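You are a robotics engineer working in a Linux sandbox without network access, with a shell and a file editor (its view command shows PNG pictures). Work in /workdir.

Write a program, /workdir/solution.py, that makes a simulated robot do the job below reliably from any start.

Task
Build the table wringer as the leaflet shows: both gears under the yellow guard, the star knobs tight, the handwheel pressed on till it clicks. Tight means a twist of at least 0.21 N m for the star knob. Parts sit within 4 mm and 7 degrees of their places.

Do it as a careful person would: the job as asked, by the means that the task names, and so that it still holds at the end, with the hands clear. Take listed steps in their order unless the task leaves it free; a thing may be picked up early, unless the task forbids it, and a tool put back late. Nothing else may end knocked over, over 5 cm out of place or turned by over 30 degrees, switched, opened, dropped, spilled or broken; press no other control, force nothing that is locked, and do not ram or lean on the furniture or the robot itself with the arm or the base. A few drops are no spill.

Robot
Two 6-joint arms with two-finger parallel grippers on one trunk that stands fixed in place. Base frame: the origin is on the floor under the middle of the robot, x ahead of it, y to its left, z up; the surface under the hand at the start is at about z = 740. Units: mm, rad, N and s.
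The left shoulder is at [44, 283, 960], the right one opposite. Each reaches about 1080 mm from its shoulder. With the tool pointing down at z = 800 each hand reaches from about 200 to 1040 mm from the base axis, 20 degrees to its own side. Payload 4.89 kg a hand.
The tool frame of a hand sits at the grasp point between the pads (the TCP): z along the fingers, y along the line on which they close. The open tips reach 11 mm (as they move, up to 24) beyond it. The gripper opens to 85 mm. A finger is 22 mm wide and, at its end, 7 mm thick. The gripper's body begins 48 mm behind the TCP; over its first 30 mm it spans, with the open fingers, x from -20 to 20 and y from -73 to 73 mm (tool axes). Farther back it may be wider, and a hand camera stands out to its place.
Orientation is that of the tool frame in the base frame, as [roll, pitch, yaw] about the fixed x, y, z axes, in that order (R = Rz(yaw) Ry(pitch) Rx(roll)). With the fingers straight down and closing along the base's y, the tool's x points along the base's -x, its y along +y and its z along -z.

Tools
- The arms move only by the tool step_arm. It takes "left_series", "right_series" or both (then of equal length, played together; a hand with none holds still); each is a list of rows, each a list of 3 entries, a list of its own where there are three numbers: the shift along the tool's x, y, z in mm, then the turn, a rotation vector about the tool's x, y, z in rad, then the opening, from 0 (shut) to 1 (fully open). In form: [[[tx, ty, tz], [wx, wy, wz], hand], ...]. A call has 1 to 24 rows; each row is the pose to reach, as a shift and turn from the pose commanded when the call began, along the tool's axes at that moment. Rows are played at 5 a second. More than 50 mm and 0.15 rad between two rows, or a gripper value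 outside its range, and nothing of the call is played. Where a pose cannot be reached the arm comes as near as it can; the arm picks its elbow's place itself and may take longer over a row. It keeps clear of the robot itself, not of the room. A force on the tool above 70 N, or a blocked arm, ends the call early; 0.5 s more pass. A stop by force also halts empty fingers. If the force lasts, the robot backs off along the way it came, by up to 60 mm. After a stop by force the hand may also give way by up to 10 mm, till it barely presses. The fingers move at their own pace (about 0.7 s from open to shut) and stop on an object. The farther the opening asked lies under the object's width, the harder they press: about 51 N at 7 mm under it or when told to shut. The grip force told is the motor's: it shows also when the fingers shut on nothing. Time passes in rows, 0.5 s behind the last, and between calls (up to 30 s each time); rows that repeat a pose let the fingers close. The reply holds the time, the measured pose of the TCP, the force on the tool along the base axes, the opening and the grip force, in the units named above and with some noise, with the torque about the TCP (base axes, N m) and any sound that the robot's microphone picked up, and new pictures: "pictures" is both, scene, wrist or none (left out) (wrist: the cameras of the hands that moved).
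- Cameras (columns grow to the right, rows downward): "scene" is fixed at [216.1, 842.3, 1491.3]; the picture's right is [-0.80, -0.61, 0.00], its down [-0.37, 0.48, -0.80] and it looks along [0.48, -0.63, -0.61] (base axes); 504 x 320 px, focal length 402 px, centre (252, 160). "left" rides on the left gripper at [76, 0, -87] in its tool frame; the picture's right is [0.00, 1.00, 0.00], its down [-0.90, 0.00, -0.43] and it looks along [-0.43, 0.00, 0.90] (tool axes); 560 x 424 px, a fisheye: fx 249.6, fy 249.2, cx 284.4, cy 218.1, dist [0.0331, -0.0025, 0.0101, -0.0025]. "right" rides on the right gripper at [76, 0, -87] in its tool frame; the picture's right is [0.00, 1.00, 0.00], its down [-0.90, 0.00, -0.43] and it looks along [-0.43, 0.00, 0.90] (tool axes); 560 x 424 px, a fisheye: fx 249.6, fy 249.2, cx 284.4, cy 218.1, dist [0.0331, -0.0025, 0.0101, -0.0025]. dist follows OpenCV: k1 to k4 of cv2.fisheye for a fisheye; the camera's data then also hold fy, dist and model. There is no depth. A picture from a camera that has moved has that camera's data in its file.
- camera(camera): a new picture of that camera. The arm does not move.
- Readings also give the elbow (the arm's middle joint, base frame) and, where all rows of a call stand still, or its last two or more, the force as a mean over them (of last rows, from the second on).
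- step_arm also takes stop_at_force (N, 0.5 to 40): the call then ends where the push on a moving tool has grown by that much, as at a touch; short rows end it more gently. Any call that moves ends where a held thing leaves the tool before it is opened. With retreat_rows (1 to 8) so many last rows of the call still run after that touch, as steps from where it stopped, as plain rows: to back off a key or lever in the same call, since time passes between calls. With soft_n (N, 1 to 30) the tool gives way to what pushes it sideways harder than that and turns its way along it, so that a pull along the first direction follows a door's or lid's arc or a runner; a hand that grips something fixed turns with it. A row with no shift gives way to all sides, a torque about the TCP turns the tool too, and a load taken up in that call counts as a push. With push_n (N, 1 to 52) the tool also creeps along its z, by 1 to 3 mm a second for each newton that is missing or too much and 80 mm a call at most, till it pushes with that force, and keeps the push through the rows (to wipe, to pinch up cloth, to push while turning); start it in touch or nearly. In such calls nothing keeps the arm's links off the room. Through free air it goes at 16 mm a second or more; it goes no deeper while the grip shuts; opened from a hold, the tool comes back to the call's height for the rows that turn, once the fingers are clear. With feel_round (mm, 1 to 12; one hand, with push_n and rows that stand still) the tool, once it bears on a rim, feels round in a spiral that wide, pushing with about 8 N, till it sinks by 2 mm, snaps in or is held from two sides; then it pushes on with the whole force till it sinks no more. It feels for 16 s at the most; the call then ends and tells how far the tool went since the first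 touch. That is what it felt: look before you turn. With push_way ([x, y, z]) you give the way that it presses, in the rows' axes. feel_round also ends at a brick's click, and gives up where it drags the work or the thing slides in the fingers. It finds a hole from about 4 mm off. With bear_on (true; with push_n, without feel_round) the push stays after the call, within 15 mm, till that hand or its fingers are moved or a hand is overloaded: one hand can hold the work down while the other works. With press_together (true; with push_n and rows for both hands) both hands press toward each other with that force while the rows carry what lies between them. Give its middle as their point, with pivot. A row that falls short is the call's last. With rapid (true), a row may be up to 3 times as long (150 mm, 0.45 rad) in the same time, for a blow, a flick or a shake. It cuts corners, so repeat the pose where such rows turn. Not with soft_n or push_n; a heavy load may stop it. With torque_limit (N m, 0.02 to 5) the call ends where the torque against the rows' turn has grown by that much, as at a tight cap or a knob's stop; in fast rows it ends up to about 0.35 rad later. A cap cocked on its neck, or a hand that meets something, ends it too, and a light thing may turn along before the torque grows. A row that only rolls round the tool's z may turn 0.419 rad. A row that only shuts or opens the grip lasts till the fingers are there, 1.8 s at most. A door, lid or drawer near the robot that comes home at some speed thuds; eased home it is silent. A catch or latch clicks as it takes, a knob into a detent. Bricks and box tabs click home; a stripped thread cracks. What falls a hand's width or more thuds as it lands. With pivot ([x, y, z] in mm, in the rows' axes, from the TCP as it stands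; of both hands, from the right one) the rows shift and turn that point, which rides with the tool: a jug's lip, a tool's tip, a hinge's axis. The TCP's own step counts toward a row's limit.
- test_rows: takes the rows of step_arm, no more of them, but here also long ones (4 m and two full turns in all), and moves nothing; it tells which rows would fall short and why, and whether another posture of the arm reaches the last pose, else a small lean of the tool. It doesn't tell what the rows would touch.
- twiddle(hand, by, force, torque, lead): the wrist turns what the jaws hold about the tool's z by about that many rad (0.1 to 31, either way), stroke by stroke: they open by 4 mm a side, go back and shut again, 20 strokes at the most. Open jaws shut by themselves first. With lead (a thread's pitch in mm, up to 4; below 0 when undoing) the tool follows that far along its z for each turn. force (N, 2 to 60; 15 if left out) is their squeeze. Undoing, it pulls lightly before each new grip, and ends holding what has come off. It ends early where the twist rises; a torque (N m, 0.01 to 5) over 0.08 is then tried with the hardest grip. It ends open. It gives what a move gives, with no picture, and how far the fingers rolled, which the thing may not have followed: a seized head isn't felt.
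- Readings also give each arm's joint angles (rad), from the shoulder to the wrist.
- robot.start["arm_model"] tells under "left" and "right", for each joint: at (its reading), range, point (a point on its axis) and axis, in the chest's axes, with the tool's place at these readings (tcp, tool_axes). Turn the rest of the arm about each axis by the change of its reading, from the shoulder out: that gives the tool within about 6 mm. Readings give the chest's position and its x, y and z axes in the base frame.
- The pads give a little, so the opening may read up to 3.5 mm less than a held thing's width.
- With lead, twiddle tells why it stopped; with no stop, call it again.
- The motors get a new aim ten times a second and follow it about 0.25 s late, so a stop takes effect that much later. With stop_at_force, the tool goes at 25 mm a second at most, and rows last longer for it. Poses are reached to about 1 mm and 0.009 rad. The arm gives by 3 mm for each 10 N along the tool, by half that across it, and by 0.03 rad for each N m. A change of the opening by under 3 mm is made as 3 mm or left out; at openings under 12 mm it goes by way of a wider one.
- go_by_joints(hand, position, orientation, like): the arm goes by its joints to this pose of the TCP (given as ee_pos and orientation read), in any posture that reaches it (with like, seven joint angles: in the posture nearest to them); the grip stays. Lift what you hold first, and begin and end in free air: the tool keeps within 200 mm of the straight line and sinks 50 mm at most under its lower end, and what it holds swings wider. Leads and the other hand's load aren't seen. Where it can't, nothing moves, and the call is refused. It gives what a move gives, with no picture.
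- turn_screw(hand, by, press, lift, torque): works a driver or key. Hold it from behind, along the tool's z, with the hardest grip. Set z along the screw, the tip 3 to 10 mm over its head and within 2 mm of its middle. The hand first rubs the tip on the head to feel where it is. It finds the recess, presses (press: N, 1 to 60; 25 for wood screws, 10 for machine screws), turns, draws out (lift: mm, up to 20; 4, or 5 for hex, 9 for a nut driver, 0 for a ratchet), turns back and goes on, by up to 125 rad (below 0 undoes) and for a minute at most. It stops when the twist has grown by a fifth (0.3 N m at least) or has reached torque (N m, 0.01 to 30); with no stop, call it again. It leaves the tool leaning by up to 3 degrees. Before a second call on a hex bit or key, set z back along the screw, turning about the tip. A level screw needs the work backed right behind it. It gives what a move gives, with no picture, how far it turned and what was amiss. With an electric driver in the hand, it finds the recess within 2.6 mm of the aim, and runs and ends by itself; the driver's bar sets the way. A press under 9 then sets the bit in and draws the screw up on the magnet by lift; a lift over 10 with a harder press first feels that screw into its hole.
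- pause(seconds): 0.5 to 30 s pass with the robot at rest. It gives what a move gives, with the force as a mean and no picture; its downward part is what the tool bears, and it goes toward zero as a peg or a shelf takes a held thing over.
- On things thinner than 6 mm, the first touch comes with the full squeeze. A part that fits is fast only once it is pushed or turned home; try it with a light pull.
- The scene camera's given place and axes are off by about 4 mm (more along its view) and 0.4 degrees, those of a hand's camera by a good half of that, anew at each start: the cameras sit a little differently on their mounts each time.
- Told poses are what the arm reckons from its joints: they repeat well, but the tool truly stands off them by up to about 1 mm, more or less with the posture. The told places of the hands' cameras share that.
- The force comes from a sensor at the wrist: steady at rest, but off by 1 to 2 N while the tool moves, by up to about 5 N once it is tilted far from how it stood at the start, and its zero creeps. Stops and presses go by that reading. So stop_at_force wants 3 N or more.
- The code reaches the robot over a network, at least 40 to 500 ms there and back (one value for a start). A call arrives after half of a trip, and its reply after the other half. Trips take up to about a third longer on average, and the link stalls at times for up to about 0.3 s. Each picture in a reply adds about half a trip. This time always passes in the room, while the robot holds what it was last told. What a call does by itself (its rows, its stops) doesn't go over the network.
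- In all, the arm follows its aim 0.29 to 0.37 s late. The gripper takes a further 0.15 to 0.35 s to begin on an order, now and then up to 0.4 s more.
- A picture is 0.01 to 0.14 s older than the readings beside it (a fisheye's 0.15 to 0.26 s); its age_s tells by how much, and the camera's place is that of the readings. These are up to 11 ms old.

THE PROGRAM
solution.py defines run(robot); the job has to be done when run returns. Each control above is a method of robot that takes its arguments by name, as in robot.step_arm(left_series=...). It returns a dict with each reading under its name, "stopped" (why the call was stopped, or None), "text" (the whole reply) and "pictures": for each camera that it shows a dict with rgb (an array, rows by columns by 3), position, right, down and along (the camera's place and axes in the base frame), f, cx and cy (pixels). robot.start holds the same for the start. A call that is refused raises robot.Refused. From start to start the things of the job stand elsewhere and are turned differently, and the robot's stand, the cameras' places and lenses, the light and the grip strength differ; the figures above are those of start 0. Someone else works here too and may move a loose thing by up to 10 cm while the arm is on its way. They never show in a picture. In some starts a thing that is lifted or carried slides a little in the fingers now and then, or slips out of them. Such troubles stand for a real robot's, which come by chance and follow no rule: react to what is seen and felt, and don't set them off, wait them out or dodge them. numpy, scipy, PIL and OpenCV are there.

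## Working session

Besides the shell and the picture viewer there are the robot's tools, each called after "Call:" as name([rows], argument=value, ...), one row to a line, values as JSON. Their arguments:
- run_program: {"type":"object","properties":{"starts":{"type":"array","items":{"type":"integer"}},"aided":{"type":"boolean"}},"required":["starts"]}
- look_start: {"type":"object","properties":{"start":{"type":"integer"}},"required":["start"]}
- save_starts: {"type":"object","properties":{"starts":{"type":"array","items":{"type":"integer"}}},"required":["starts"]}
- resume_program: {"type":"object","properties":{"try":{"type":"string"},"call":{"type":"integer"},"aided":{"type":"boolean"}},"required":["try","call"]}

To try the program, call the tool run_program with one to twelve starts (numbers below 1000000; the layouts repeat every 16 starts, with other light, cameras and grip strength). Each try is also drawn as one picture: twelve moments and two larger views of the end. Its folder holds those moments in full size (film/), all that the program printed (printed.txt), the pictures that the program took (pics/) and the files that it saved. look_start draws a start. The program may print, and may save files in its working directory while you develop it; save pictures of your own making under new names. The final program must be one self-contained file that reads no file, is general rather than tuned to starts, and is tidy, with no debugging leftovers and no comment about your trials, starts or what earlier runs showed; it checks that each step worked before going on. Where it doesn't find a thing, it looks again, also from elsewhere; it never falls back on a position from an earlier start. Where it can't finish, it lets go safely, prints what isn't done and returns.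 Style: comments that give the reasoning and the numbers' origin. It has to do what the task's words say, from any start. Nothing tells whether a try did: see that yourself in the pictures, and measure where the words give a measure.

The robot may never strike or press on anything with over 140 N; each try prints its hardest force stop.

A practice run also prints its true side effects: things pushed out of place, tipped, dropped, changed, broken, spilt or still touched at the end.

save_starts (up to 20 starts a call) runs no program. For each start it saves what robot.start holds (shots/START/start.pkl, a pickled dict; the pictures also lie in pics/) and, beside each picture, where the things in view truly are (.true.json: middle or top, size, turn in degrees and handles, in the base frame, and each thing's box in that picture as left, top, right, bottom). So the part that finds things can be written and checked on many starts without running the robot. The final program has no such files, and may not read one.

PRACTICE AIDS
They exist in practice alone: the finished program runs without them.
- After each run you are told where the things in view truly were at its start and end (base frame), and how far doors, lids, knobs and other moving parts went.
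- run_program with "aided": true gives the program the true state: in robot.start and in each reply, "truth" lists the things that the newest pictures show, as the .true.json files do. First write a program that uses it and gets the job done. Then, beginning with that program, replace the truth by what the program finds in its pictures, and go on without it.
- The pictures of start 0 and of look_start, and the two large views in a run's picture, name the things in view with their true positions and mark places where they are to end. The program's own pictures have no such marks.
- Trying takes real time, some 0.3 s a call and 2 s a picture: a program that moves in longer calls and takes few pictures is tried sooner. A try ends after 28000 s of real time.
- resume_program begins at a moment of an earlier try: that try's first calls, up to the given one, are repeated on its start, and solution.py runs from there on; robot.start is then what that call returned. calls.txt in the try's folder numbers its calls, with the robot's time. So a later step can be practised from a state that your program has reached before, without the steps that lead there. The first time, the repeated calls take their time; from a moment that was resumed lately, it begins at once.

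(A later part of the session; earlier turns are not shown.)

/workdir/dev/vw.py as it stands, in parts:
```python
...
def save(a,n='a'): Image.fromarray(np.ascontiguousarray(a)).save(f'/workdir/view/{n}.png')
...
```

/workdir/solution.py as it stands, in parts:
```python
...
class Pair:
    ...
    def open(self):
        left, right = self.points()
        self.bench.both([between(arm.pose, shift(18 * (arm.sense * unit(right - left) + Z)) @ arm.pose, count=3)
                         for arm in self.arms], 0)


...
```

Call:
run_program(starts=[164,165,166,167,168,169,170,171,172,173,174,175])

```text
start 164: the program ran to its end; ended at 1184 s after 495 calls; force stops 0; side effects: none; picture: runs/077_start164/film.png
truly, at the start (base frame, mm): wringer frame middle [895.0, 31.0, 827.0], turned -99.0 degrees; drip pan middle [961.0, 342.0, 748.0], turned 177.0 degrees; bronze bearing block middle [735.0, 399.0, 750.0], turned 171.0 degrees; black pressure block middle [630.0, -407.0, 754.0], turned -43.0 degrees; red spring middle [733.0, 256.0, 750.0], turned 53.0 degrees; bronze bearing block middle [814.0, 340.0, 750.0], turned -141.0 degrees; black pressure block middle [701.0, -410.0, 754.0], turned 72.0 degrees; red spring middle [649.0, 347.0, 750.0], turned -118.0 degrees; cream roller middle [729.0, 39.0, 766.0], turned 10.0 degrees; blue roller middle [663.0, 42.0, 766.0], turned 10.0 degrees; feed board middle [896.0, -251.0, 756.0], turned 20.0 degrees; feed board middle [927.0, -335.0, 756.0], turned 20.0 degrees; yellow gear guard middle [809.0, 265.0, 784.0], turned 151.0 degrees; top bar middle [781.0, 526.0, 746.0], turned 26.0 degrees; star knob middle [669.0, 260.0, 749.0], turned -27.0 degrees; star knob middle [1014.0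, 415.0, 749.0], turned -14.0 degrees
truly, at the end (base frame, mm): wringer frame middle [862.0, 66.0, 827.0], turned -92.0 degrees; drip pan middle [861.0, 52.0, 762.0], turned 88.0 degrees; black pressure block middle [858.0, -64.0, 863.0], turned -92.0 degrees; black pressure block middle [865.0, 166.0, 863.0], turned 88.0 degrees; red spring middle [864.0, 165.0, 878.0], turned -121.0 degrees; cream roller middle [862.0, 49.0, 804.0], turned -2.0 degrees; blue roller middle [861.0, 63.0, 840.0], turned -2.0 degrees; feed board middle [925.0, 49.0, 818.0], turned 88.0 degrees; feed board middle [798.0, 53.0, 818.0], turned -92.0 degrees; yellow gear guard middle [865.0, 191.0, 822.0], turned -91.0 degrees; top bar middle [861.0, 51.0, 896.0], turned -92.0 degrees; star knob middle [887.0, 165.0, 911.0], turned -17.0 degrees; star knob middle [837.0, -64.0, 911.0], turned -3.0 degrees; red handwheel middle [858.0, -110.0, 804.0], turned -2.0 degrees
Done: finding the parts
Done: placing the frame
Done: bronze block
Done: bronze block
Done: drip pan
Done: cream roller
Done: blue roller
Done: black block
Done: black block
Done: spring
Done: spring
Done: guard
Done: top bar
Done: star knob
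Done: star knob
Done: far feed board
Done: near feed board
Done: handwheel
Done: seeing that guard and boards still sit

start 165: the program ran to its end; ended at 1278 s after 611 calls; force stops 0; side effects: none; picture: runs/077_start165/film.png
truly, at the start (base frame, mm): wringer frame middle [989.0, -66.0, 827.0], turned -99.0 degrees; drip pan middle [969.0, 232.0, 748.0], turned 18.0 degrees; bronze bearing block middle [850.0, -30.0, 750.0], turned 38.0 degrees; black pressure block middle [846.0, -152.0, 754.0], turned 94.0 degrees; red spring middle [862.0, 120.0, 750.0], turned -12.0 degrees; bronze bearing block middle [725.0, 402.0, 750.0], turned 169.0 degrees; black pressure block middle [733.0, -419.0, 754.0], turned 34.0 degrees; red spring middle [957.0, 124.0, 750.0], turned -35.0 degrees; cream roller middle [765.0, -4.0, 766.0], turned -11.0 degrees; blue roller middle [704.0, 21.0, 766.0], turned -11.0 degrees; feed board middle [957.0, -347.0, 756.0], turned -9.0 degrees; feed board middle [943.0, -436.0, 756.0], turned -9.0 degrees; yellow gear guard middle [804.0, 453.0, 784.0], turned 109.0 degrees; top bar middle [915.0, 360.0, 746.0], turned -4.0 degrees; star knob middle [693.0, 214.0, 749.0], turned 23.0 degrees; star knob middle [668.0, 408.0, 749.0], turned -34.0 degrees
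truly, at the end (base frame, mm): wringer frame middle [899.0, 114.0, 827.0], turned -92.0 degrees; drip pan middle [899.0, 100.0, 762.0], turned -92.0 degrees; black pressure block middle [902.0, 214.0, 863.0], turned 88.0 degrees; red spring middle [901.0, 214.0, 879.0], turned 7.0 degrees; cream roller middle [899.0, 97.0, 804.0], turned -2.0 degrees; blue roller middle [899.0, 110.0, 840.0], turned -2.0 degrees; feed board middle [836.0, 100.0, 818.0], turned 88.0 degrees; feed board middle [962.0, 97.0, 818.0], turned 88.0 degrees; yellow gear guard middle [903.0, 240.0, 822.0], turned -91.0 degrees; top bar middle [898.0, 98.0, 896.0], turned -92.0 degrees; star knob middle [924.0, 213.0, 911.0], turned 50.0 degrees; star knob middle [874.0, -16.0, 911.0], turned -40.0 degrees; red handwheel middle [895.0, -62.0, 804.0], turned -2.0 degrees; wheel stand middle [734.0, -293.0, 752.0], turned -83.0 degrees
Done: finding the parts
Done: placing the frame
Done: bronze block
Done: bronze block
Trouble: the fingers missed the drip pan
Done: drip pan
Done: cream roller
Done: blue roller
Done: black block
Done: black block
Done: spring
Done: spring
Done: guard
Done: top bar
Done: star knob
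Done: star knob
Done: far feed board
Done: near feed board
Done: handwheel
Done: seeing that guard and boards still sit

start 166: the program ran to its end; ended at 1167 s after 498 calls; force stops 0; side effects: none; picture: runs/077_start166/film.png
truly, at the start (base frame, mm): wringer frame middle [928.0, 6.0, 827.0], turned -77.0 degrees; drip pan middle [817.0, 352.0, 748.0], turned -6.0 degrees; bronze bearing block middle [774.0, 523.0, 750.0], turned 114.0 degrees; black pressure block middle [651.0, -454.0, 754.0], turned -123.0 degrees; red spring middle [655.0, 257.0, 750.0], turned 24.0 degrees; bronze bearing block middle [703.0, 251.0, 750.0], turned -155.0 degrees; black pressure block middle [728.0, -377.0, 754.0], turned 114.0 degrees; red spring middle [1022.0, 196.0, 750.0], turned -163.0 degrees; cream roller middle [731.0, 26.0, 766.0], turned 11.0 degrees; blue roller middle [666.0, 27.0, 766.0], turned 11.0 degrees; feed board middle [922.0, -310.0, 756.0], turned -9.0 degrees; feed board middle [908.0, -399.0, 756.0], turned -9.0 degrees; yellow gear guard middle [943.0, 267.0, 784.0], turned -28.0 degrees; top bar middle [749.0, 441.0, 746.0], turned 2.0 degrees; star knob middle [871.0, 589.0, 749.0], turned 140.0 degrees; star knob middle [684.0, 522.0, 749.0], turned 58.0 degrees
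truly, at the end (base frame, mm): wringer frame middle [850.0, 91.0, 827.0], turned -79.0 degrees; drip pan middle [853.0, 78.0, 762.0], turned 101.0 degrees; black pressure block middle [829.0, 190.0, 863.0], turned -79.0 degrees; red spring middle [828.0, 190.0, 878.0], turned 37.0 degrees; black pressure block middle [875.0, -36.0, 863.0], turned 101.0 degrees; cream roller middle [854.0, 75.0, 804.0], turned 11.0 degrees; blue roller middle [850.0, 87.0, 840.0], turned 11.0 degrees; feed board middle [914.0, 89.0, 818.0], turned 101.0 degrees; feed board middle [790.0, 64.0, 818.0], turned 101.0 degrees; yellow gear guard middle [825.0, 214.0, 822.0], turned -78.0 degrees; top bar middle [852.0, 77.0, 896.0], turned -79.0 degrees; star knob middle [851.0, 193.0, 911.0], turned 155.0 degrees; star knob middle [854.0, -41.0, 911.0], turned 30.0 degrees; red handwheel middle [885.0, -81.0, 804.0], turned 11.0 degrees; wheel stand middle [698.0, -222.0, 752.0], turned -76.0 degrees
Done: finding the parts
Done: placing the frame
Done: bronze block
Done: bronze block
Done: drip pan
Done: cream roller
Done: blue roller
Done: black block
Done: black block
Done: spring
Done: spring
Done: guard
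Done: top bar
Done: star knob
Done: star knob
Done: far feed board
Done: near feed board
Done: handwheel
Done: seeing that guard and boards still sit

start 167: the program ran to its end; ended at 1236 s after 568 calls; force stops 0; side effects: none; picture: runs/077_start167/film.png
truly, at the start (base frame, mm): wringer frame middle [867.0, -55.0, 827.0], turned 87.0 degrees; drip pan middle [876.0, 312.0, 748.0], turned 5.0 degrees; bronze bearing block middle [636.0, 258.0, 750.0], turned -104.0 degrees; black pressure block middle [744.0, -562.0, 754.0], turned 48.0 degrees; red spring middle [673.0, 176.0, 750.0], turned 24.0 degrees; bronze bearing block middle [923.0, 514.0, 750.0], turned 169.0 degrees; black pressure block middle [619.0, -312.0, 754.0], turned 172.0 degrees; red spring middle [649.0, 433.0, 750.0], turned -147.0 degrees; cream roller middle [734.0, -8.0, 766.0], turned -2.0 degrees; blue roller middle [670.0, 8.0, 766.0], turned -2.0 degrees; feed board middle [905.0, -348.0, 756.0], turned -3.0 degrees; feed board middle [901.0, -438.0, 756.0], turned -3.0 degrees; yellow gear guard middle [989.0, 229.0, 784.0], turned -128.0 degrees; top bar middle [851.0, 409.0, 746.0], turned -2.0 degrees; star knob middle [759.0, 543.0, 749.0], turned -58.0 degrees; star knob middle [809.0, 237.0, 749.0], turned -84.0 degrees
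truly, at the end (base frame, mm): wringer frame middle [859.0, 12.0, 827.0], turned 88.0 degrees; drip pan middle [859.0, 26.0, 762.0], turned 89.0 degrees; red spring middle [861.0, 141.0, 878.0], turned -76.0 degrees; black pressure block middle [862.0, 142.0, 863.0], turned -92.0 degrees; cream roller middle [859.0, 28.0, 804.0], turned -2.0 degrees; blue roller middle [859.0, 14.0, 840.0], turned -1.0 degrees; feed board middle [796.0, 28.0, 818.0], turned 88.0 degrees; feed board middle [922.0, 25.0, 818.0], turned 88.0 degrees; yellow gear guard middle [855.0, -115.0, 822.0], turned 88.0 degrees; top bar middle [859.0, 27.0, 896.0], turned -91.0 degrees; star knob middle [835.0, -88.0, 911.0], turned -69.0 degrees; star knob middle [884.0, 141.0, 911.0], turned -47.0 degrees; red handwheel middle [863.0, 188.0, 804.0], turned -2.0 degrees; wheel stand middle [706.0, -222.0, 752.0], turned -101.0 degrees
Done: finding the parts
Done: placing the frame
Done: bronze block
Done: bronze block
Done: drip pan
Done: cream roller
Done: blue roller
Done: black block
Done: black block
Trouble: the spring slipped out of the hand
Done: spring
Done: spring
Trouble: the guard slipped out of the hand
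Done: guard
Done: top bar
Done: star knob
Done: star knob
Done: far feed board
Done: near feed board
Done: handwheel
Done: seeing that guard and boards still sit

start 168: the program ran to its end; ended at 1077 s after 501 calls; force stops 0; side effects: none; picture: runs/077_start168/film.png
truly, at the start (base frame, mm): wringer frame middle [960.0, -125.0, 827.0], turned -85.0 degrees; drip pan middle [968.0, 266.0, 748.0], turned 7.0 degrees; bronze bearing block middle [747.0, 459.0, 750.0], turned -167.0 degrees; black pressure block middle [743.0, -379.0, 754.0], turned 82.0 degrees; red spring middle [887.0, 485.0, 750.0], turned 50.0 degrees; bronze bearing block middle [806.0, 223.0, 750.0], turned 28.0 degrees; black pressure block middle [771.0, -551.0, 754.0], turned 99.0 degrees; red spring middle [707.0, 192.0, 750.0], turned 12.0 degrees; cream roller middle [787.0, 4.0, 766.0], turned 2.0 degrees; blue roller middle [722.0, 15.0, 766.0], turned 2.0 degrees; feed board middle [911.0, -351.0, 756.0], turned 3.0 degrees; feed board middle [916.0, -441.0, 756.0], turned 3.0 degrees; yellow gear guard middle [811.0, 286.0, 784.0], turned -106.0 degrees; top bar middle [894.0, 372.0, 746.0], turned -3.0 degrees; star knob middle [882.0, 180.0, 749.0], turned -120.0 degrees; star knob middle [698.0, 284.0, 749.0], turned 59.0 degrees
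truly, at the end (base frame, mm): wringer frame middle [905.0, 42.0, 827.0], turned -88.0 degrees; drip pan middle [906.0, 28.0, 762.0], turned -88.0 degrees; black pressure block middle [901.0, 142.0, 863.0], turned 92.0 degrees; red spring middle [899.0, 141.0, 878.0], turned 29.0 degrees; cream roller middle [907.0, 26.0, 804.0], turned 2.0 degrees; blue roller middle [905.0, 39.0, 840.0], turned 2.0 degrees; feed board middle [842.0, 25.0, 818.0], turned 92.0 degrees; feed board middle [968.0, 30.0, 818.0], turned 92.0 degrees; yellow gear guard middle [900.0, 168.0, 822.0], turned -88.0 degrees; top bar middle [905.0, 28.0, 896.0], turned -88.0 degrees; star knob middle [889.0, -89.0, 911.0], turned -105.0 degrees; star knob middle [923.0, 143.0, 911.0], turned 92.0 degrees; red handwheel middle [913.0, -134.0, 804.0], turned 2.0 degrees; wheel stand middle [752.0, -255.0, 752.0], turned -93.0 degrees
Done: finding the parts
Done: placing the frame
Done: bronze block
Done: bronze block
Done: drip pan
Done: cream roller
Done: blue roller
Done: black block
Done: black block
Done: spring
Done: spring
Done: guard
Done: top bar
Done: star knob
Done: star knob
Done: far feed board
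Done: near feed board
Done: handwheel
Done: seeing that guard and boards still sit

start 169: the program ran to its end; ended at 1156 s after 538 calls; force stops 0; side effects: none; picture: runs/077_start169/film.png
truly, at the start (base frame, mm): wringer frame middle [855.0, -107.0, 827.0], turned -94.0 degrees; drip pan middle [896.0, 275.0, 748.0], turned 174.0 degrees; bronze bearing block middle [891.0, 490.0, 750.0], turned 100.0 degrees; black pressure block middle [694.0, -293.0, 754.0], turned 77.0 degrees; red spring middle [768.0, 292.0, 750.0], turned -49.0 degrees; bronze bearing block middle [867.0, 100.0, 750.0], turned 18.0 degrees; black pressure block middle [801.0, -624.0, 754.0], turned -155.0 degrees; red spring middle [701.0, 375.0, 750.0], turned -154.0 degrees; cream roller middle [708.0, -64.0, 766.0], turned -6.0 degrees; blue roller middle [646.0, -43.0, 766.0], turned -6.0 degrees; feed board middle [971.0, -397.0, 756.0], turned 10.0 degrees; feed board middle [986.0, -486.0, 756.0], turned 10.0 degrees; yellow gear guard middle [776.0, 160.0, 784.0], turned -91.0 degrees; top bar middle [859.0, 377.0, 746.0], turned 0.0 degrees; star knob middle [755.0, 220.0, 749.0], turned 46.0 degrees; star knob middle [680.0, 147.0, 749.0], turned -154.0 degrees
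truly, at the end (base frame, mm): wringer frame middle [839.0, -34.0, 827.0], turned -92.0 degrees; drip pan middle [838.0, -48.0, 762.0], turned -92.0 degrees; black pressure block middle [843.0, 66.0, 863.0], turned 88.0 degrees; red spring middle [842.0, 66.0, 878.0], turned -172.0 degrees; cream roller middle [838.0, -50.0, 804.0], turned -2.0 degrees; blue roller middle [839.0, -39.0, 840.0], turned 178.0 degrees; feed board middle [901.0, -51.0, 818.0], turned 88.0 degrees; feed board middle [775.0, -47.0, 818.0], turned 88.0 degrees; yellow gear guard middle [843.0, 93.0, 822.0], turned -92.0 degrees; top bar middle [838.0, -49.0, 896.0], turned -92.0 degrees; star knob middle [813.0, -163.0, 911.0], turned 53.0 degrees; star knob middle [864.0, 65.0, 911.0], turned -122.0 degrees; red handwheel middle [833.0, -210.0, 804.0], turned -2.0 degrees; wheel stand middle [771.0, -359.0, 752.0], turned -82.0 degrees
Done: finding the parts
Done: placing the frame
Done: bronze block
Trouble: the bronze block has turned in the fingers
Done: bronze block
Done: drip pan
Done: cream roller
Done: blue roller
Done: black block
Done: black block
Done: spring
Done: spring
Done: guard
Done: top bar
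Done: star knob
Done: star knob
Done: far feed board
Done: near feed board
Done: handwheel
Done: seeing that guard and boards still sit

start 170: the program ran to its end; ended at 1540 s after 645 calls; force stops 0; side effects: none; picture: runs/077_start170/film.png
truly, at the start (base frame, mm): wringer frame middle [879.0, -77.0, 827.0], turned -78.0 degrees; drip pan middle [825.0, 356.0, 748.0], turned 2.0 degrees; bronze bearing block middle [853.0, 211.0, 750.0], turned -15.0 degrees; black pressure block middle [741.0, -487.0, 754.0], turned -152.0 degrees; red spring middle [644.0, 401.0, 750.0], turned -52.0 degrees; bronze bearing block middle [753.0, 509.0, 750.0], turned -18.0 degrees; black pressure block middle [660.0, -362.0, 754.0], turned 77.0 degrees; red spring middle [737.0, 240.0, 750.0], turned -10.0 degrees; cream roller middle [706.0, -14.0, 766.0], turned 6.0 degrees; blue roller middle [641.0, -7.0, 766.0], turned 6.0 degrees; feed board middle [880.0, -317.0, 756.0], turned 18.0 degrees; feed board middle [907.0, -403.0, 756.0], turned 18.0 degrees; yellow gear guard middle [938.0, 195.0, 784.0], turned -155.0 degrees; top bar middle [929.0, 504.0, 746.0], turned -156.0 degrees; star knob middle [712.0, 448.0, 749.0], turned 143.0 degrees; star knob middle [646.0, 292.0, 749.0], turned -94.0 degrees
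truly, at the end (base frame, mm): wringer frame middle [828.0, 17.0, 827.0], turned -91.0 degrees; drip pan middle [828.0, 2.0, 762.0], turned 89.0 degrees; black pressure block middle [829.0, 118.0, 863.0], turned -91.0 degrees; red spring middle [828.0, 117.0, 878.0], turned -67.0 degrees; cream roller middle [829.0, 1.0, 804.0], turned -1.0 degrees; blue roller middle [828.0, 14.0, 840.0], turned -1.0 degrees; feed board middle [891.0, 2.0, 818.0], turned 89.0 degrees; feed board middle [765.0, 2.0, 818.0], turned 89.0 degrees; yellow gear guard middle [830.0, 143.0, 822.0], turned -90.0 degrees; top bar middle [829.0, 2.0, 896.0], turned 90.0 degrees; star knob middle [806.0, -113.0, 911.0], turned -153.0 degrees; star knob middle [851.0, 117.0, 911.0], turned -68.0 degrees; red handwheel middle [827.0, -159.0, 804.0], turned -1.0 degrees; wheel stand middle [700.0, -285.0, 752.0], turned -87.0 degrees
Done: finding the parts
Done: placing the frame
Done: bronze block
Trouble: the bronze block slipped out of the hand
Trouble: the bronze block slipped out of the hand
Done: bronze block
Done: drip pan
Done: cream roller
Done: blue roller
Done: black block
Trouble: the black block slipped out of the hand
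Done: black block
Done: spring
Done: spring
Done: guard
Done: top bar
Trouble: the star knob slipped out of the hand
Done: star knob
Done: star knob
Done: far feed board
Done: near feed board
Done: handwheel
Done: seeing that guard and boards still sit

start 171: the program ran to its end; ended at 1042 s after 503 calls; force stops 0; side effects: none; picture: runs/077_start171/film.png
truly, at the start (base frame, mm): wringer frame middle [907.0, 82.0, 827.0], turned -104.0 degrees; drip pan middle [714.0, 391.0, 748.0], turned -14.0 degrees; bronze bearing block middle [942.0, 339.0, 750.0], turned 108.0 degrees; black pressure block middle [615.0, -291.0, 754.0], turned -131.0 degrees; red spring middle [970.0, 275.0, 750.0], turned -127.0 degrees; bronze bearing block middle [652.0, 627.0, 750.0], turned 95.0 degrees; black pressure block middle [708.0, -435.0, 754.0], turned -69.0 degrees; red spring middle [804.0, 656.0, 750.0], turned 48.0 degrees; cream roller middle [746.0, 97.0, 766.0], turned -1.0 degrees; blue roller middle [682.0, 112.0, 766.0], turned -1.0 degrees; feed board middle [934.0, -234.0, 756.0], turned 23.0 degrees; feed board middle [969.0, -317.0, 756.0], turned 23.0 degrees; yellow gear guard middle [986.0, 476.0, 784.0], turned -106.0 degrees; top bar middle [812.0, 514.0, 746.0], turned -7.0 degrees; star knob middle [621.0, 532.0, 749.0], turned -137.0 degrees; star knob middle [681.0, 303.0, 749.0], turned 121.0 degrees
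truly, at the end (base frame, mm): wringer frame middle [871.0, 90.0, 827.0], turned -92.0 degrees; drip pan middle [871.0, 76.0, 762.0], turned 88.0 degrees; black pressure block middle [875.0, 191.0, 863.0], turned -92.0 degrees; red spring middle [874.0, 190.0, 879.0], turned 16.0 degrees; cream roller middle [870.0, 74.0, 804.0], turned -2.0 degrees; blue roller middle [872.0, 88.0, 840.0], turned 178.0 degrees; feed board middle [933.0, 73.0, 818.0], turned 88.0 degrees; feed board middle [807.0, 78.0, 818.0], turned 88.0 degrees; yellow gear guard middle [875.0, 216.0, 822.0], turned -92.0 degrees; top bar middle [871.0, 75.0, 896.0], turned -92.0 degrees; star knob middle [896.0, 190.0, 911.0], turned -140.0 degrees; star knob middle [846.0, -39.0, 911.0], turned 129.0 degrees; red handwheel middle [866.0, -86.0, 804.0], turned -2.0 degrees
Done: finding the parts
Done: placing the frame
Done: bronze block
Done: bronze block
Done: drip pan
Done: cream roller
Done: blue roller
Done: black block
Done: black block
Done: spring
Done: spring
Done: guard
Done: top bar
Done: star knob
Done: star knob
Done: far feed board
Done: near feed board
Done: handwheel
Done: seeing that guard and boards still sit

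start 172: the program ran to its end; ended at 1170 s after 567 calls; force stops 0; side effects: none; picture: runs/077_start172/film.png
truly, at the start (base frame, mm): wringer frame middle [889.0, -109.0, 827.0], turned -83.0 degrees; drip pan middle [917.0, 265.0, 748.0], turned 3.0 degrees; bronze bearing block middle [823.0, 108.0, 750.0], turned 35.0 degrees; black pressure block middle [676.0, -475.0, 754.0], turned 50.0 degrees; red spring middle [769.0, 199.0, 750.0], turned -76.0 degrees; bronze bearing block middle [835.0, 345.0, 750.0], turned 152.0 degrees; black pressure block middle [667.0, -207.0, 754.0], turned 63.0 degrees; red spring middle [762.0, 245.0, 750.0], turned 62.0 degrees; cream roller middle [735.0, 21.0, 766.0], turned 3.0 degrees; blue roller middle [670.0, 32.0, 766.0], turned 3.0 degrees; feed board middle [905.0, -363.0, 756.0], turned 24.0 degrees; feed board middle [941.0, -445.0, 756.0], turned 24.0 degrees; yellow gear guard middle [1079.0, 156.0, 784.0], turned -42.0 degrees; top bar middle [829.0, 472.0, 746.0], turned -161.0 degrees; star knob middle [650.0, 235.0, 749.0], turned 179.0 degrees; star knob middle [653.0, 349.0, 749.0], turned -50.0 degrees
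truly, at the end (base frame, mm): wringer frame middle [857.0, 16.0, 827.0], turned -84.0 degrees; drip pan middle [859.0, 3.0, 762.0], turned 96.0 degrees; black pressure block middle [846.0, 116.0, 863.0], turned 96.0 degrees; red spring middle [844.0, 116.0, 879.0], turned 73.0 degrees; cream roller middle [858.0, 0.0, 804.0], turned 6.0 degrees; blue roller middle [858.0, 12.0, 840.0], turned 6.0 degrees; feed board middle [921.0, 9.0, 818.0], turned 96.0 degrees; feed board middle [796.0, -5.0, 818.0], turned 96.0 degrees; yellow gear guard middle [843.0, 142.0, 822.0], turned -83.0 degrees; top bar middle [858.0, 2.0, 896.0], turned 96.0 degrees; star knob middle [850.0, -115.0, 911.0], turned 177.0 degrees; star knob middle [867.0, 118.0, 911.0], turned -39.0 degrees; red handwheel middle [876.0, -158.0, 804.0], turned 6.0 degrees; wheel stand middle [706.0, -331.0, 752.0], turned -82.0 degrees
Done: finding the parts
Done: placing the frame
Done: bronze block
Done: bronze block
Done: drip pan
Done: cream roller
Done: blue roller
Done: black block
Done: black block
Done: spring
Done: spring
Done: guard
Trouble: the top bar slipped out of the hand
Done: top bar
Done: star knob
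Done: star knob
Trouble: the feed board slipped out of the hand
Done: far feed board
Done: near feed board
Done: handwheel
Done: seeing that guard and boards still sit

start 173: the program ran to its end; ended at 1134 s after 541 calls; force stops 0; side effects: none; picture: runs/077_start173/film.png
truly, at the start (base frame, mm): wringer frame middle [851.0, -24.0, 827.0], turned -87.0 degrees; drip pan middle [938.0, 333.0, 748.0], turned -14.0 degrees; bronze bearing block middle [829.0, 245.0, 750.0], turned 141.0 degrees; black pressure block middle [784.0, -543.0, 754.0], turned -157.0 degrees; red spring middle [687.0, 231.0, 750.0], turned -79.0 degrees; bronze bearing block middle [1015.0, -16.0, 750.0], turned -122.0 degrees; black pressure block middle [723.0, -444.0, 754.0], turned 1.0 degrees; red spring middle [619.0, 224.0, 750.0], turned -4.0 degrees; cream roller middle [695.0, -7.0, 766.0], turned -1.0 degrees; blue roller middle [632.0, 7.0, 766.0], turned -1.0 degrees; feed board middle [937.0, -295.0, 756.0], turned 3.0 degrees; feed board middle [941.0, -385.0, 756.0], turned 3.0 degrees; yellow gear guard middle [972.0, 160.0, 784.0], turned -6.0 degrees; top bar middle [828.0, 489.0, 746.0], turned -161.0 degrees; star knob middle [769.0, 209.0, 749.0], turned 135.0 degrees; star knob middle [641.0, 531.0, 749.0], turned 71.0 degrees
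truly, at the end (base frame, mm): wringer frame middle [823.0, 15.0, 827.0], turned -90.0 degrees; drip pan middle [822.0, 1.0, 762.0], turned -91.0 degrees; black pressure block middle [823.0, 115.0, 863.0], turned -90.0 degrees; red spring middle [823.0, 114.0, 878.0], turned -81.0 degrees; cream roller middle [824.0, -2.0, 804.0], turned 0.0 degrees; blue roller middle [822.0, 10.0, 840.0], turned 0.0 degrees; feed board middle [760.0, 1.0, 818.0], turned 90.0 degrees; feed board middle [886.0, 0.0, 818.0], turned 90.0 degrees; yellow gear guard middle [823.0, 141.0, 822.0], turned -91.0 degrees; top bar middle [822.0, 1.0, 896.0], turned 90.0 degrees; star knob middle [801.0, -115.0, 911.0], turned -177.0 degrees; star knob middle [845.0, 115.0, 911.0], turned 58.0 degrees; red handwheel middle [823.0, -161.0, 804.0], turned 0.0 degrees; wheel stand middle [697.0, -267.0, 752.0], turned -91.0 degrees
Done: finding the parts
Done: placing the frame
Done: bronze block
Trouble: the bronze block slipped out of the hand
Done: bronze block
Done: drip pan
Done: cream roller
Done: blue roller
Done: black block
Done: black block
Done: spring
Done: spring
Done: guard
Done: top bar
Done: star knob
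Done: star knob
Done: far feed board
Done: near feed board
Done: handwheel
Done: seeing that guard and boards still sit

start 174: the program ran to its end; ended at 1232 s after 509 calls; force stops 0; side effects: none; picture: runs/077_start174/film.png
truly, at the start (base frame, mm): wringer frame middle [868.0, -65.0, 827.0], turned 98.0 degrees; drip pan middle [841.0, 529.0, 748.0], turned -11.0 degrees; bronze bearing block middle [901.0, 293.0, 750.0], turned 32.0 degrees; black pressure block middle [669.0, -490.0, 754.0], turned -62.0 degrees; red spring middle [662.0, 228.0, 750.0], turned 61.0 degrees; bronze bearing block middle [804.0, 166.0, 750.0], turned 148.0 degrees; black pressure block middle [654.0, -382.0, 754.0], turned -110.0 degrees; red spring middle [625.0, 351.0, 750.0], turned 174.0 degrees; cream roller middle [716.0, 0.0, 766.0], turned -4.0 degrees; blue roller middle [653.0, 17.0, 766.0], turned -4.0 degrees; feed board middle [896.0, -308.0, 756.0], turned 21.0 degrees; feed board middle [928.0, -392.0, 756.0], turned 21.0 degrees; yellow gear guard middle [887.0, 214.0, 784.0], turned 41.0 degrees; top bar middle [838.0, 420.0, 746.0], turned -1.0 degrees; star knob middle [817.0, 251.0, 749.0], turned 174.0 degrees; star knob middle [707.0, 231.0, 749.0], turned -94.0 degrees
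truly, at the end (base frame, mm): wringer frame middle [840.0, -40.0, 827.0], turned 91.0 degrees; drip pan middle [840.0, -24.0, 762.0], turned 92.0 degrees; black pressure block middle [839.0, 90.0, 863.0], turned 91.0 degrees; red spring middle [839.0, 90.0, 878.0], turned 160.0 degrees; cream roller middle [840.0, -23.0, 804.0], turned 1.0 degrees; blue roller middle [841.0, -37.0, 840.0], turned 1.0 degrees; feed board middle [902.0, -24.0, 818.0], turned 91.0 degrees; feed board middle [777.0, -25.0, 818.0], turned 91.0 degrees; yellow gear guard middle [842.0, -165.0, 822.0], turned 91.0 degrees; top bar middle [840.0, -25.0, 896.0], turned -89.0 degrees; star knob middle [860.0, 91.0, 911.0], turned -146.0 degrees; star knob middle [820.0, -140.0, 911.0], turned -80.0 degrees; red handwheel middle [838.0, 136.0, 804.0], turned 1.0 degrees; wheel stand middle [679.0, -282.0, 752.0], turned -75.0 degrees
Done: finding the parts
Done: placing the frame
Done: bronze block
Done: bronze block
Done: drip pan
Done: cream roller
Done: blue roller
Done: black block
Done: black block
Done: spring
Done: spring
Done: guard
Done: top bar
Done: star knob
Done: star knob
Done: far feed board
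Done: near feed board
Done: handwheel
Done: seeing that guard and boards still sit

start 175: the program ran to its end; ended at 1058 s after 507 calls; force stops 0; side effects: none; picture: runs/077_start175/film.png
truly, at the start (base frame, mm): wringer frame middle [848.0, 12.0, 827.0], turned -91.0 degrees; drip pan middle [862.0, 337.0, 748.0], turned -4.0 degrees; bronze bearing block middle [670.0, 187.0, 750.0], turned 116.0 degrees; black pressure block middle [664.0, -191.0, 754.0], turned 68.0 degrees; red spring middle [886.0, 199.0, 750.0], turned 64.0 degrees; bronze bearing block middle [993.0, 1.0, 750.0], turned 99.0 degrees; black pressure block middle [655.0, -298.0, 754.0], turned 90.0 degrees; red spring middle [767.0, 239.0, 750.0], turned 3.0 degrees; cream roller middle [721.0, -3.0, 766.0], turned 0.0 degrees; blue roller middle [657.0, 11.0, 766.0], turned 0.0 degrees; feed board middle [908.0, -341.0, 756.0], turned -21.0 degrees; feed board middle [875.0, -425.0, 756.0], turned -21.0 degrees; yellow gear guard middle [1008.0, 185.0, 784.0], turned 160.0 degrees; top bar middle [943.0, 421.0, 746.0], turned 2.0 degrees; star knob middle [775.0, 427.0, 749.0], turned -10.0 degrees; star knob middle [670.0, 361.0, 749.0], turned 160.0 degrees
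truly, at the end (base frame, mm): wringer frame middle [847.0, 12.0, 827.0], turned -91.0 degrees; drip pan middle [847.0, -2.0, 762.0], turned 88.0 degrees; black pressure block middle [849.0, 112.0, 863.0], turned 89.0 degrees; red spring middle [849.0, 113.0, 879.0], turned 2.0 degrees; cream roller middle [846.0, -4.0, 804.0], turned -1.0 degrees; blue roller middle [848.0, 9.0, 840.0], turned -1.0 degrees; feed board middle [784.0, -2.0, 818.0], turned 89.0 degrees; feed board middle [910.0, -4.0, 818.0], turned 89.0 degrees; yellow gear guard middle [848.0, 139.0, 822.0], turned -91.0 degrees; top bar middle [847.0, -2.0, 896.0], turned -91.0 degrees; star knob middle [824.0, -117.0, 911.0], turned -7.0 degrees; star knob middle [870.0, 112.0, 911.0], turned 176.0 degrees; red handwheel middle [844.0, -164.0, 804.0], turned -1.0 degrees
Done: finding the parts
Done: placing the frame
Done: bronze block
Done: bronze block
Done: drip pan
Done: cream roller
Done: blue roller
Done: black block
Done: black block
Trouble: the fingers missed the spring
Done: spring
Done: spring
Done: guard
Done: top bar
Done: star knob
Done: star knob
Done: far feed board
Done: near feed board
Done: handwheel
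Done: seeing that guard and boards still sit
```

```bash
cd /workdir/dev; python3 - <<'E'
import glob,numpy as np,cv2
from PIL import Image
for name,R in ('a',range(164,170)),('b',range(170,176)):
    ims=[]
    for s in R:
        F=sorted(glob.glob(f'/workdir/runs/077_start{s}/pics/*.png'),key=lambda f:int(f.split('/')[-1].split('_')[0]))[-2:]
        for f in F:
            a=np.array(Image.open(f).convert('RGB'))[::-1,::-1][105:355,175:375]
            a=cv2.resize((255*(a/255.)**.65).astype(np.uint8),None,fx=1.7,fy=1.7,interpolation=cv2.INTER_CUBIC); cv2.putText(a,str(s),(5,20),0,.7,(255,255,0),2); ims.append(a)
    Image.fromarray(np.vstack([np.hstack(ims[0::2]),np.hstack(ims[1::2])])).save(f'/workdir/view/{name}.png')
E
cmp ../solution.py final_077.py && cmp ../solution.py ../runs/077_start175/solution.py && echo same; grep -nE "open\(|pickle|truth|import " ../solution.py; grep -niE "#.*(start [0-9]|trial|earlier run|tries showed|debug)" ../solution.py; sed -n 1,25p ../solution.py
```

```text
same
15:import collections
16:import functools
17:import itertools
19:import cv2
20:import numpy as np
21:from scipy import ndimage
22:from scipy.spatial import ConvexHull
23:from scipy.spatial.distance import cdist
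24:from scipy.spatial.transform import Rotation
2536:            pair.open()
2744:    def open(self):
"""Builds the table wringer in the order of its leaflet.

That order is: bronze blocks, drip pan, cream roller, blue roller, black blocks,
springs, guard, top bar, star knobs, feed boards, handwheel.

Every part has a small solid model.  The hand cameras find a part by its colour
and then fit the model's edges to the picture; the same models keep the arms
clear of things when grips and paths are chosen.  Each step is checked by the
grip, the wrist's force and a picture; a part that fell or was moved is sought
again.

Lengths are mm, angles rad, poses 4 x 4 matrices in the base frame.  Costs and
prices only rank choices: about 1 for a poor one, infinity for an impossible one.
"""
import collections
import functools
import itertools

import cv2
import numpy as np
from scipy import ndimage
from scipy.spatial import ConvexHull
from scipy.spatial.distance import cdist
from scipy.spatial.transform import Rotation
```

View /workdir/view/a.png

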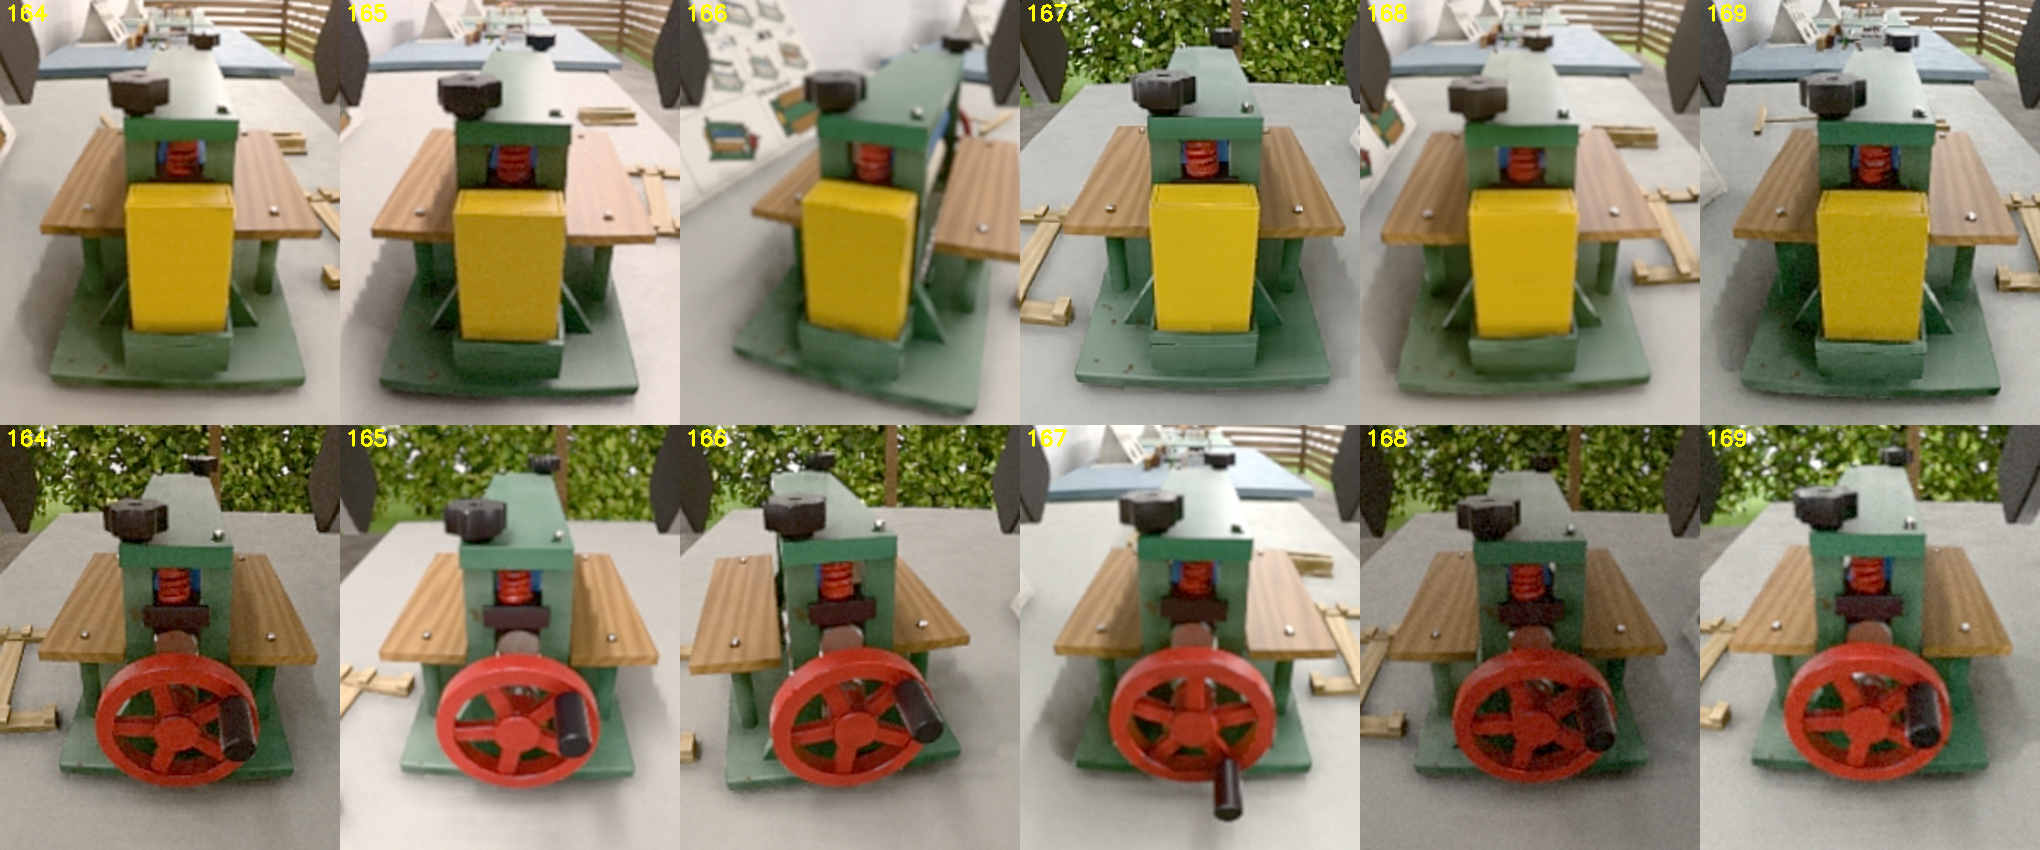

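View /workdir/view/b.png

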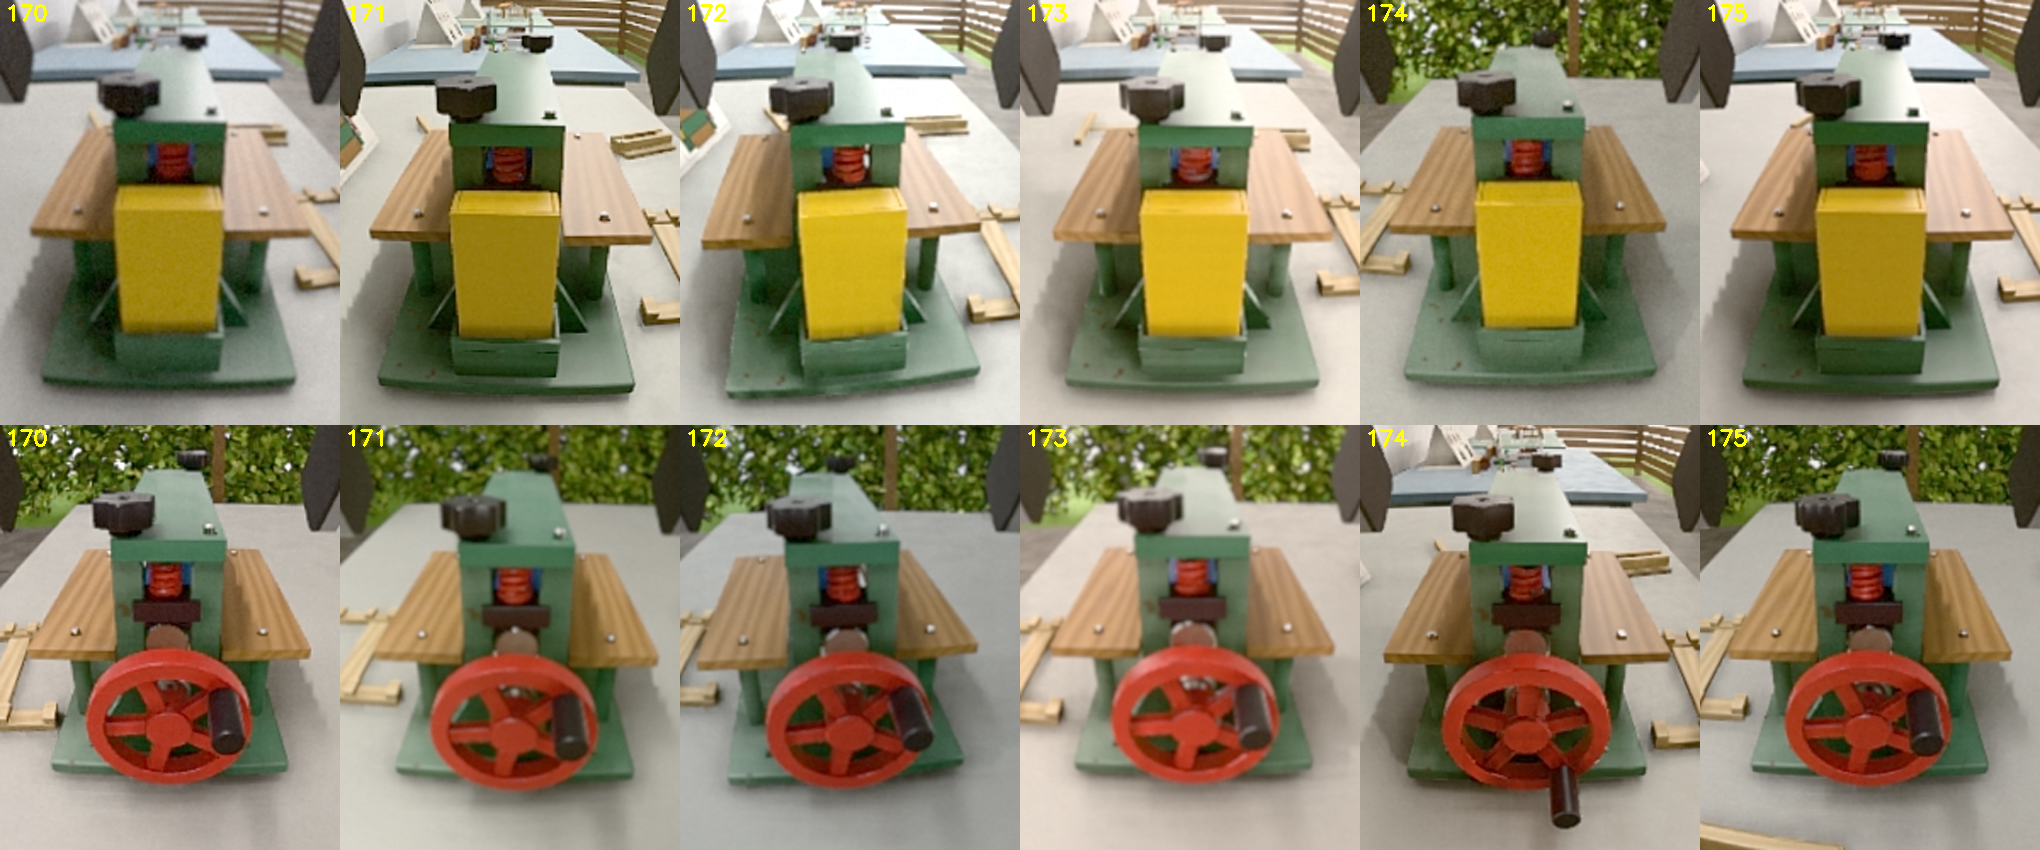

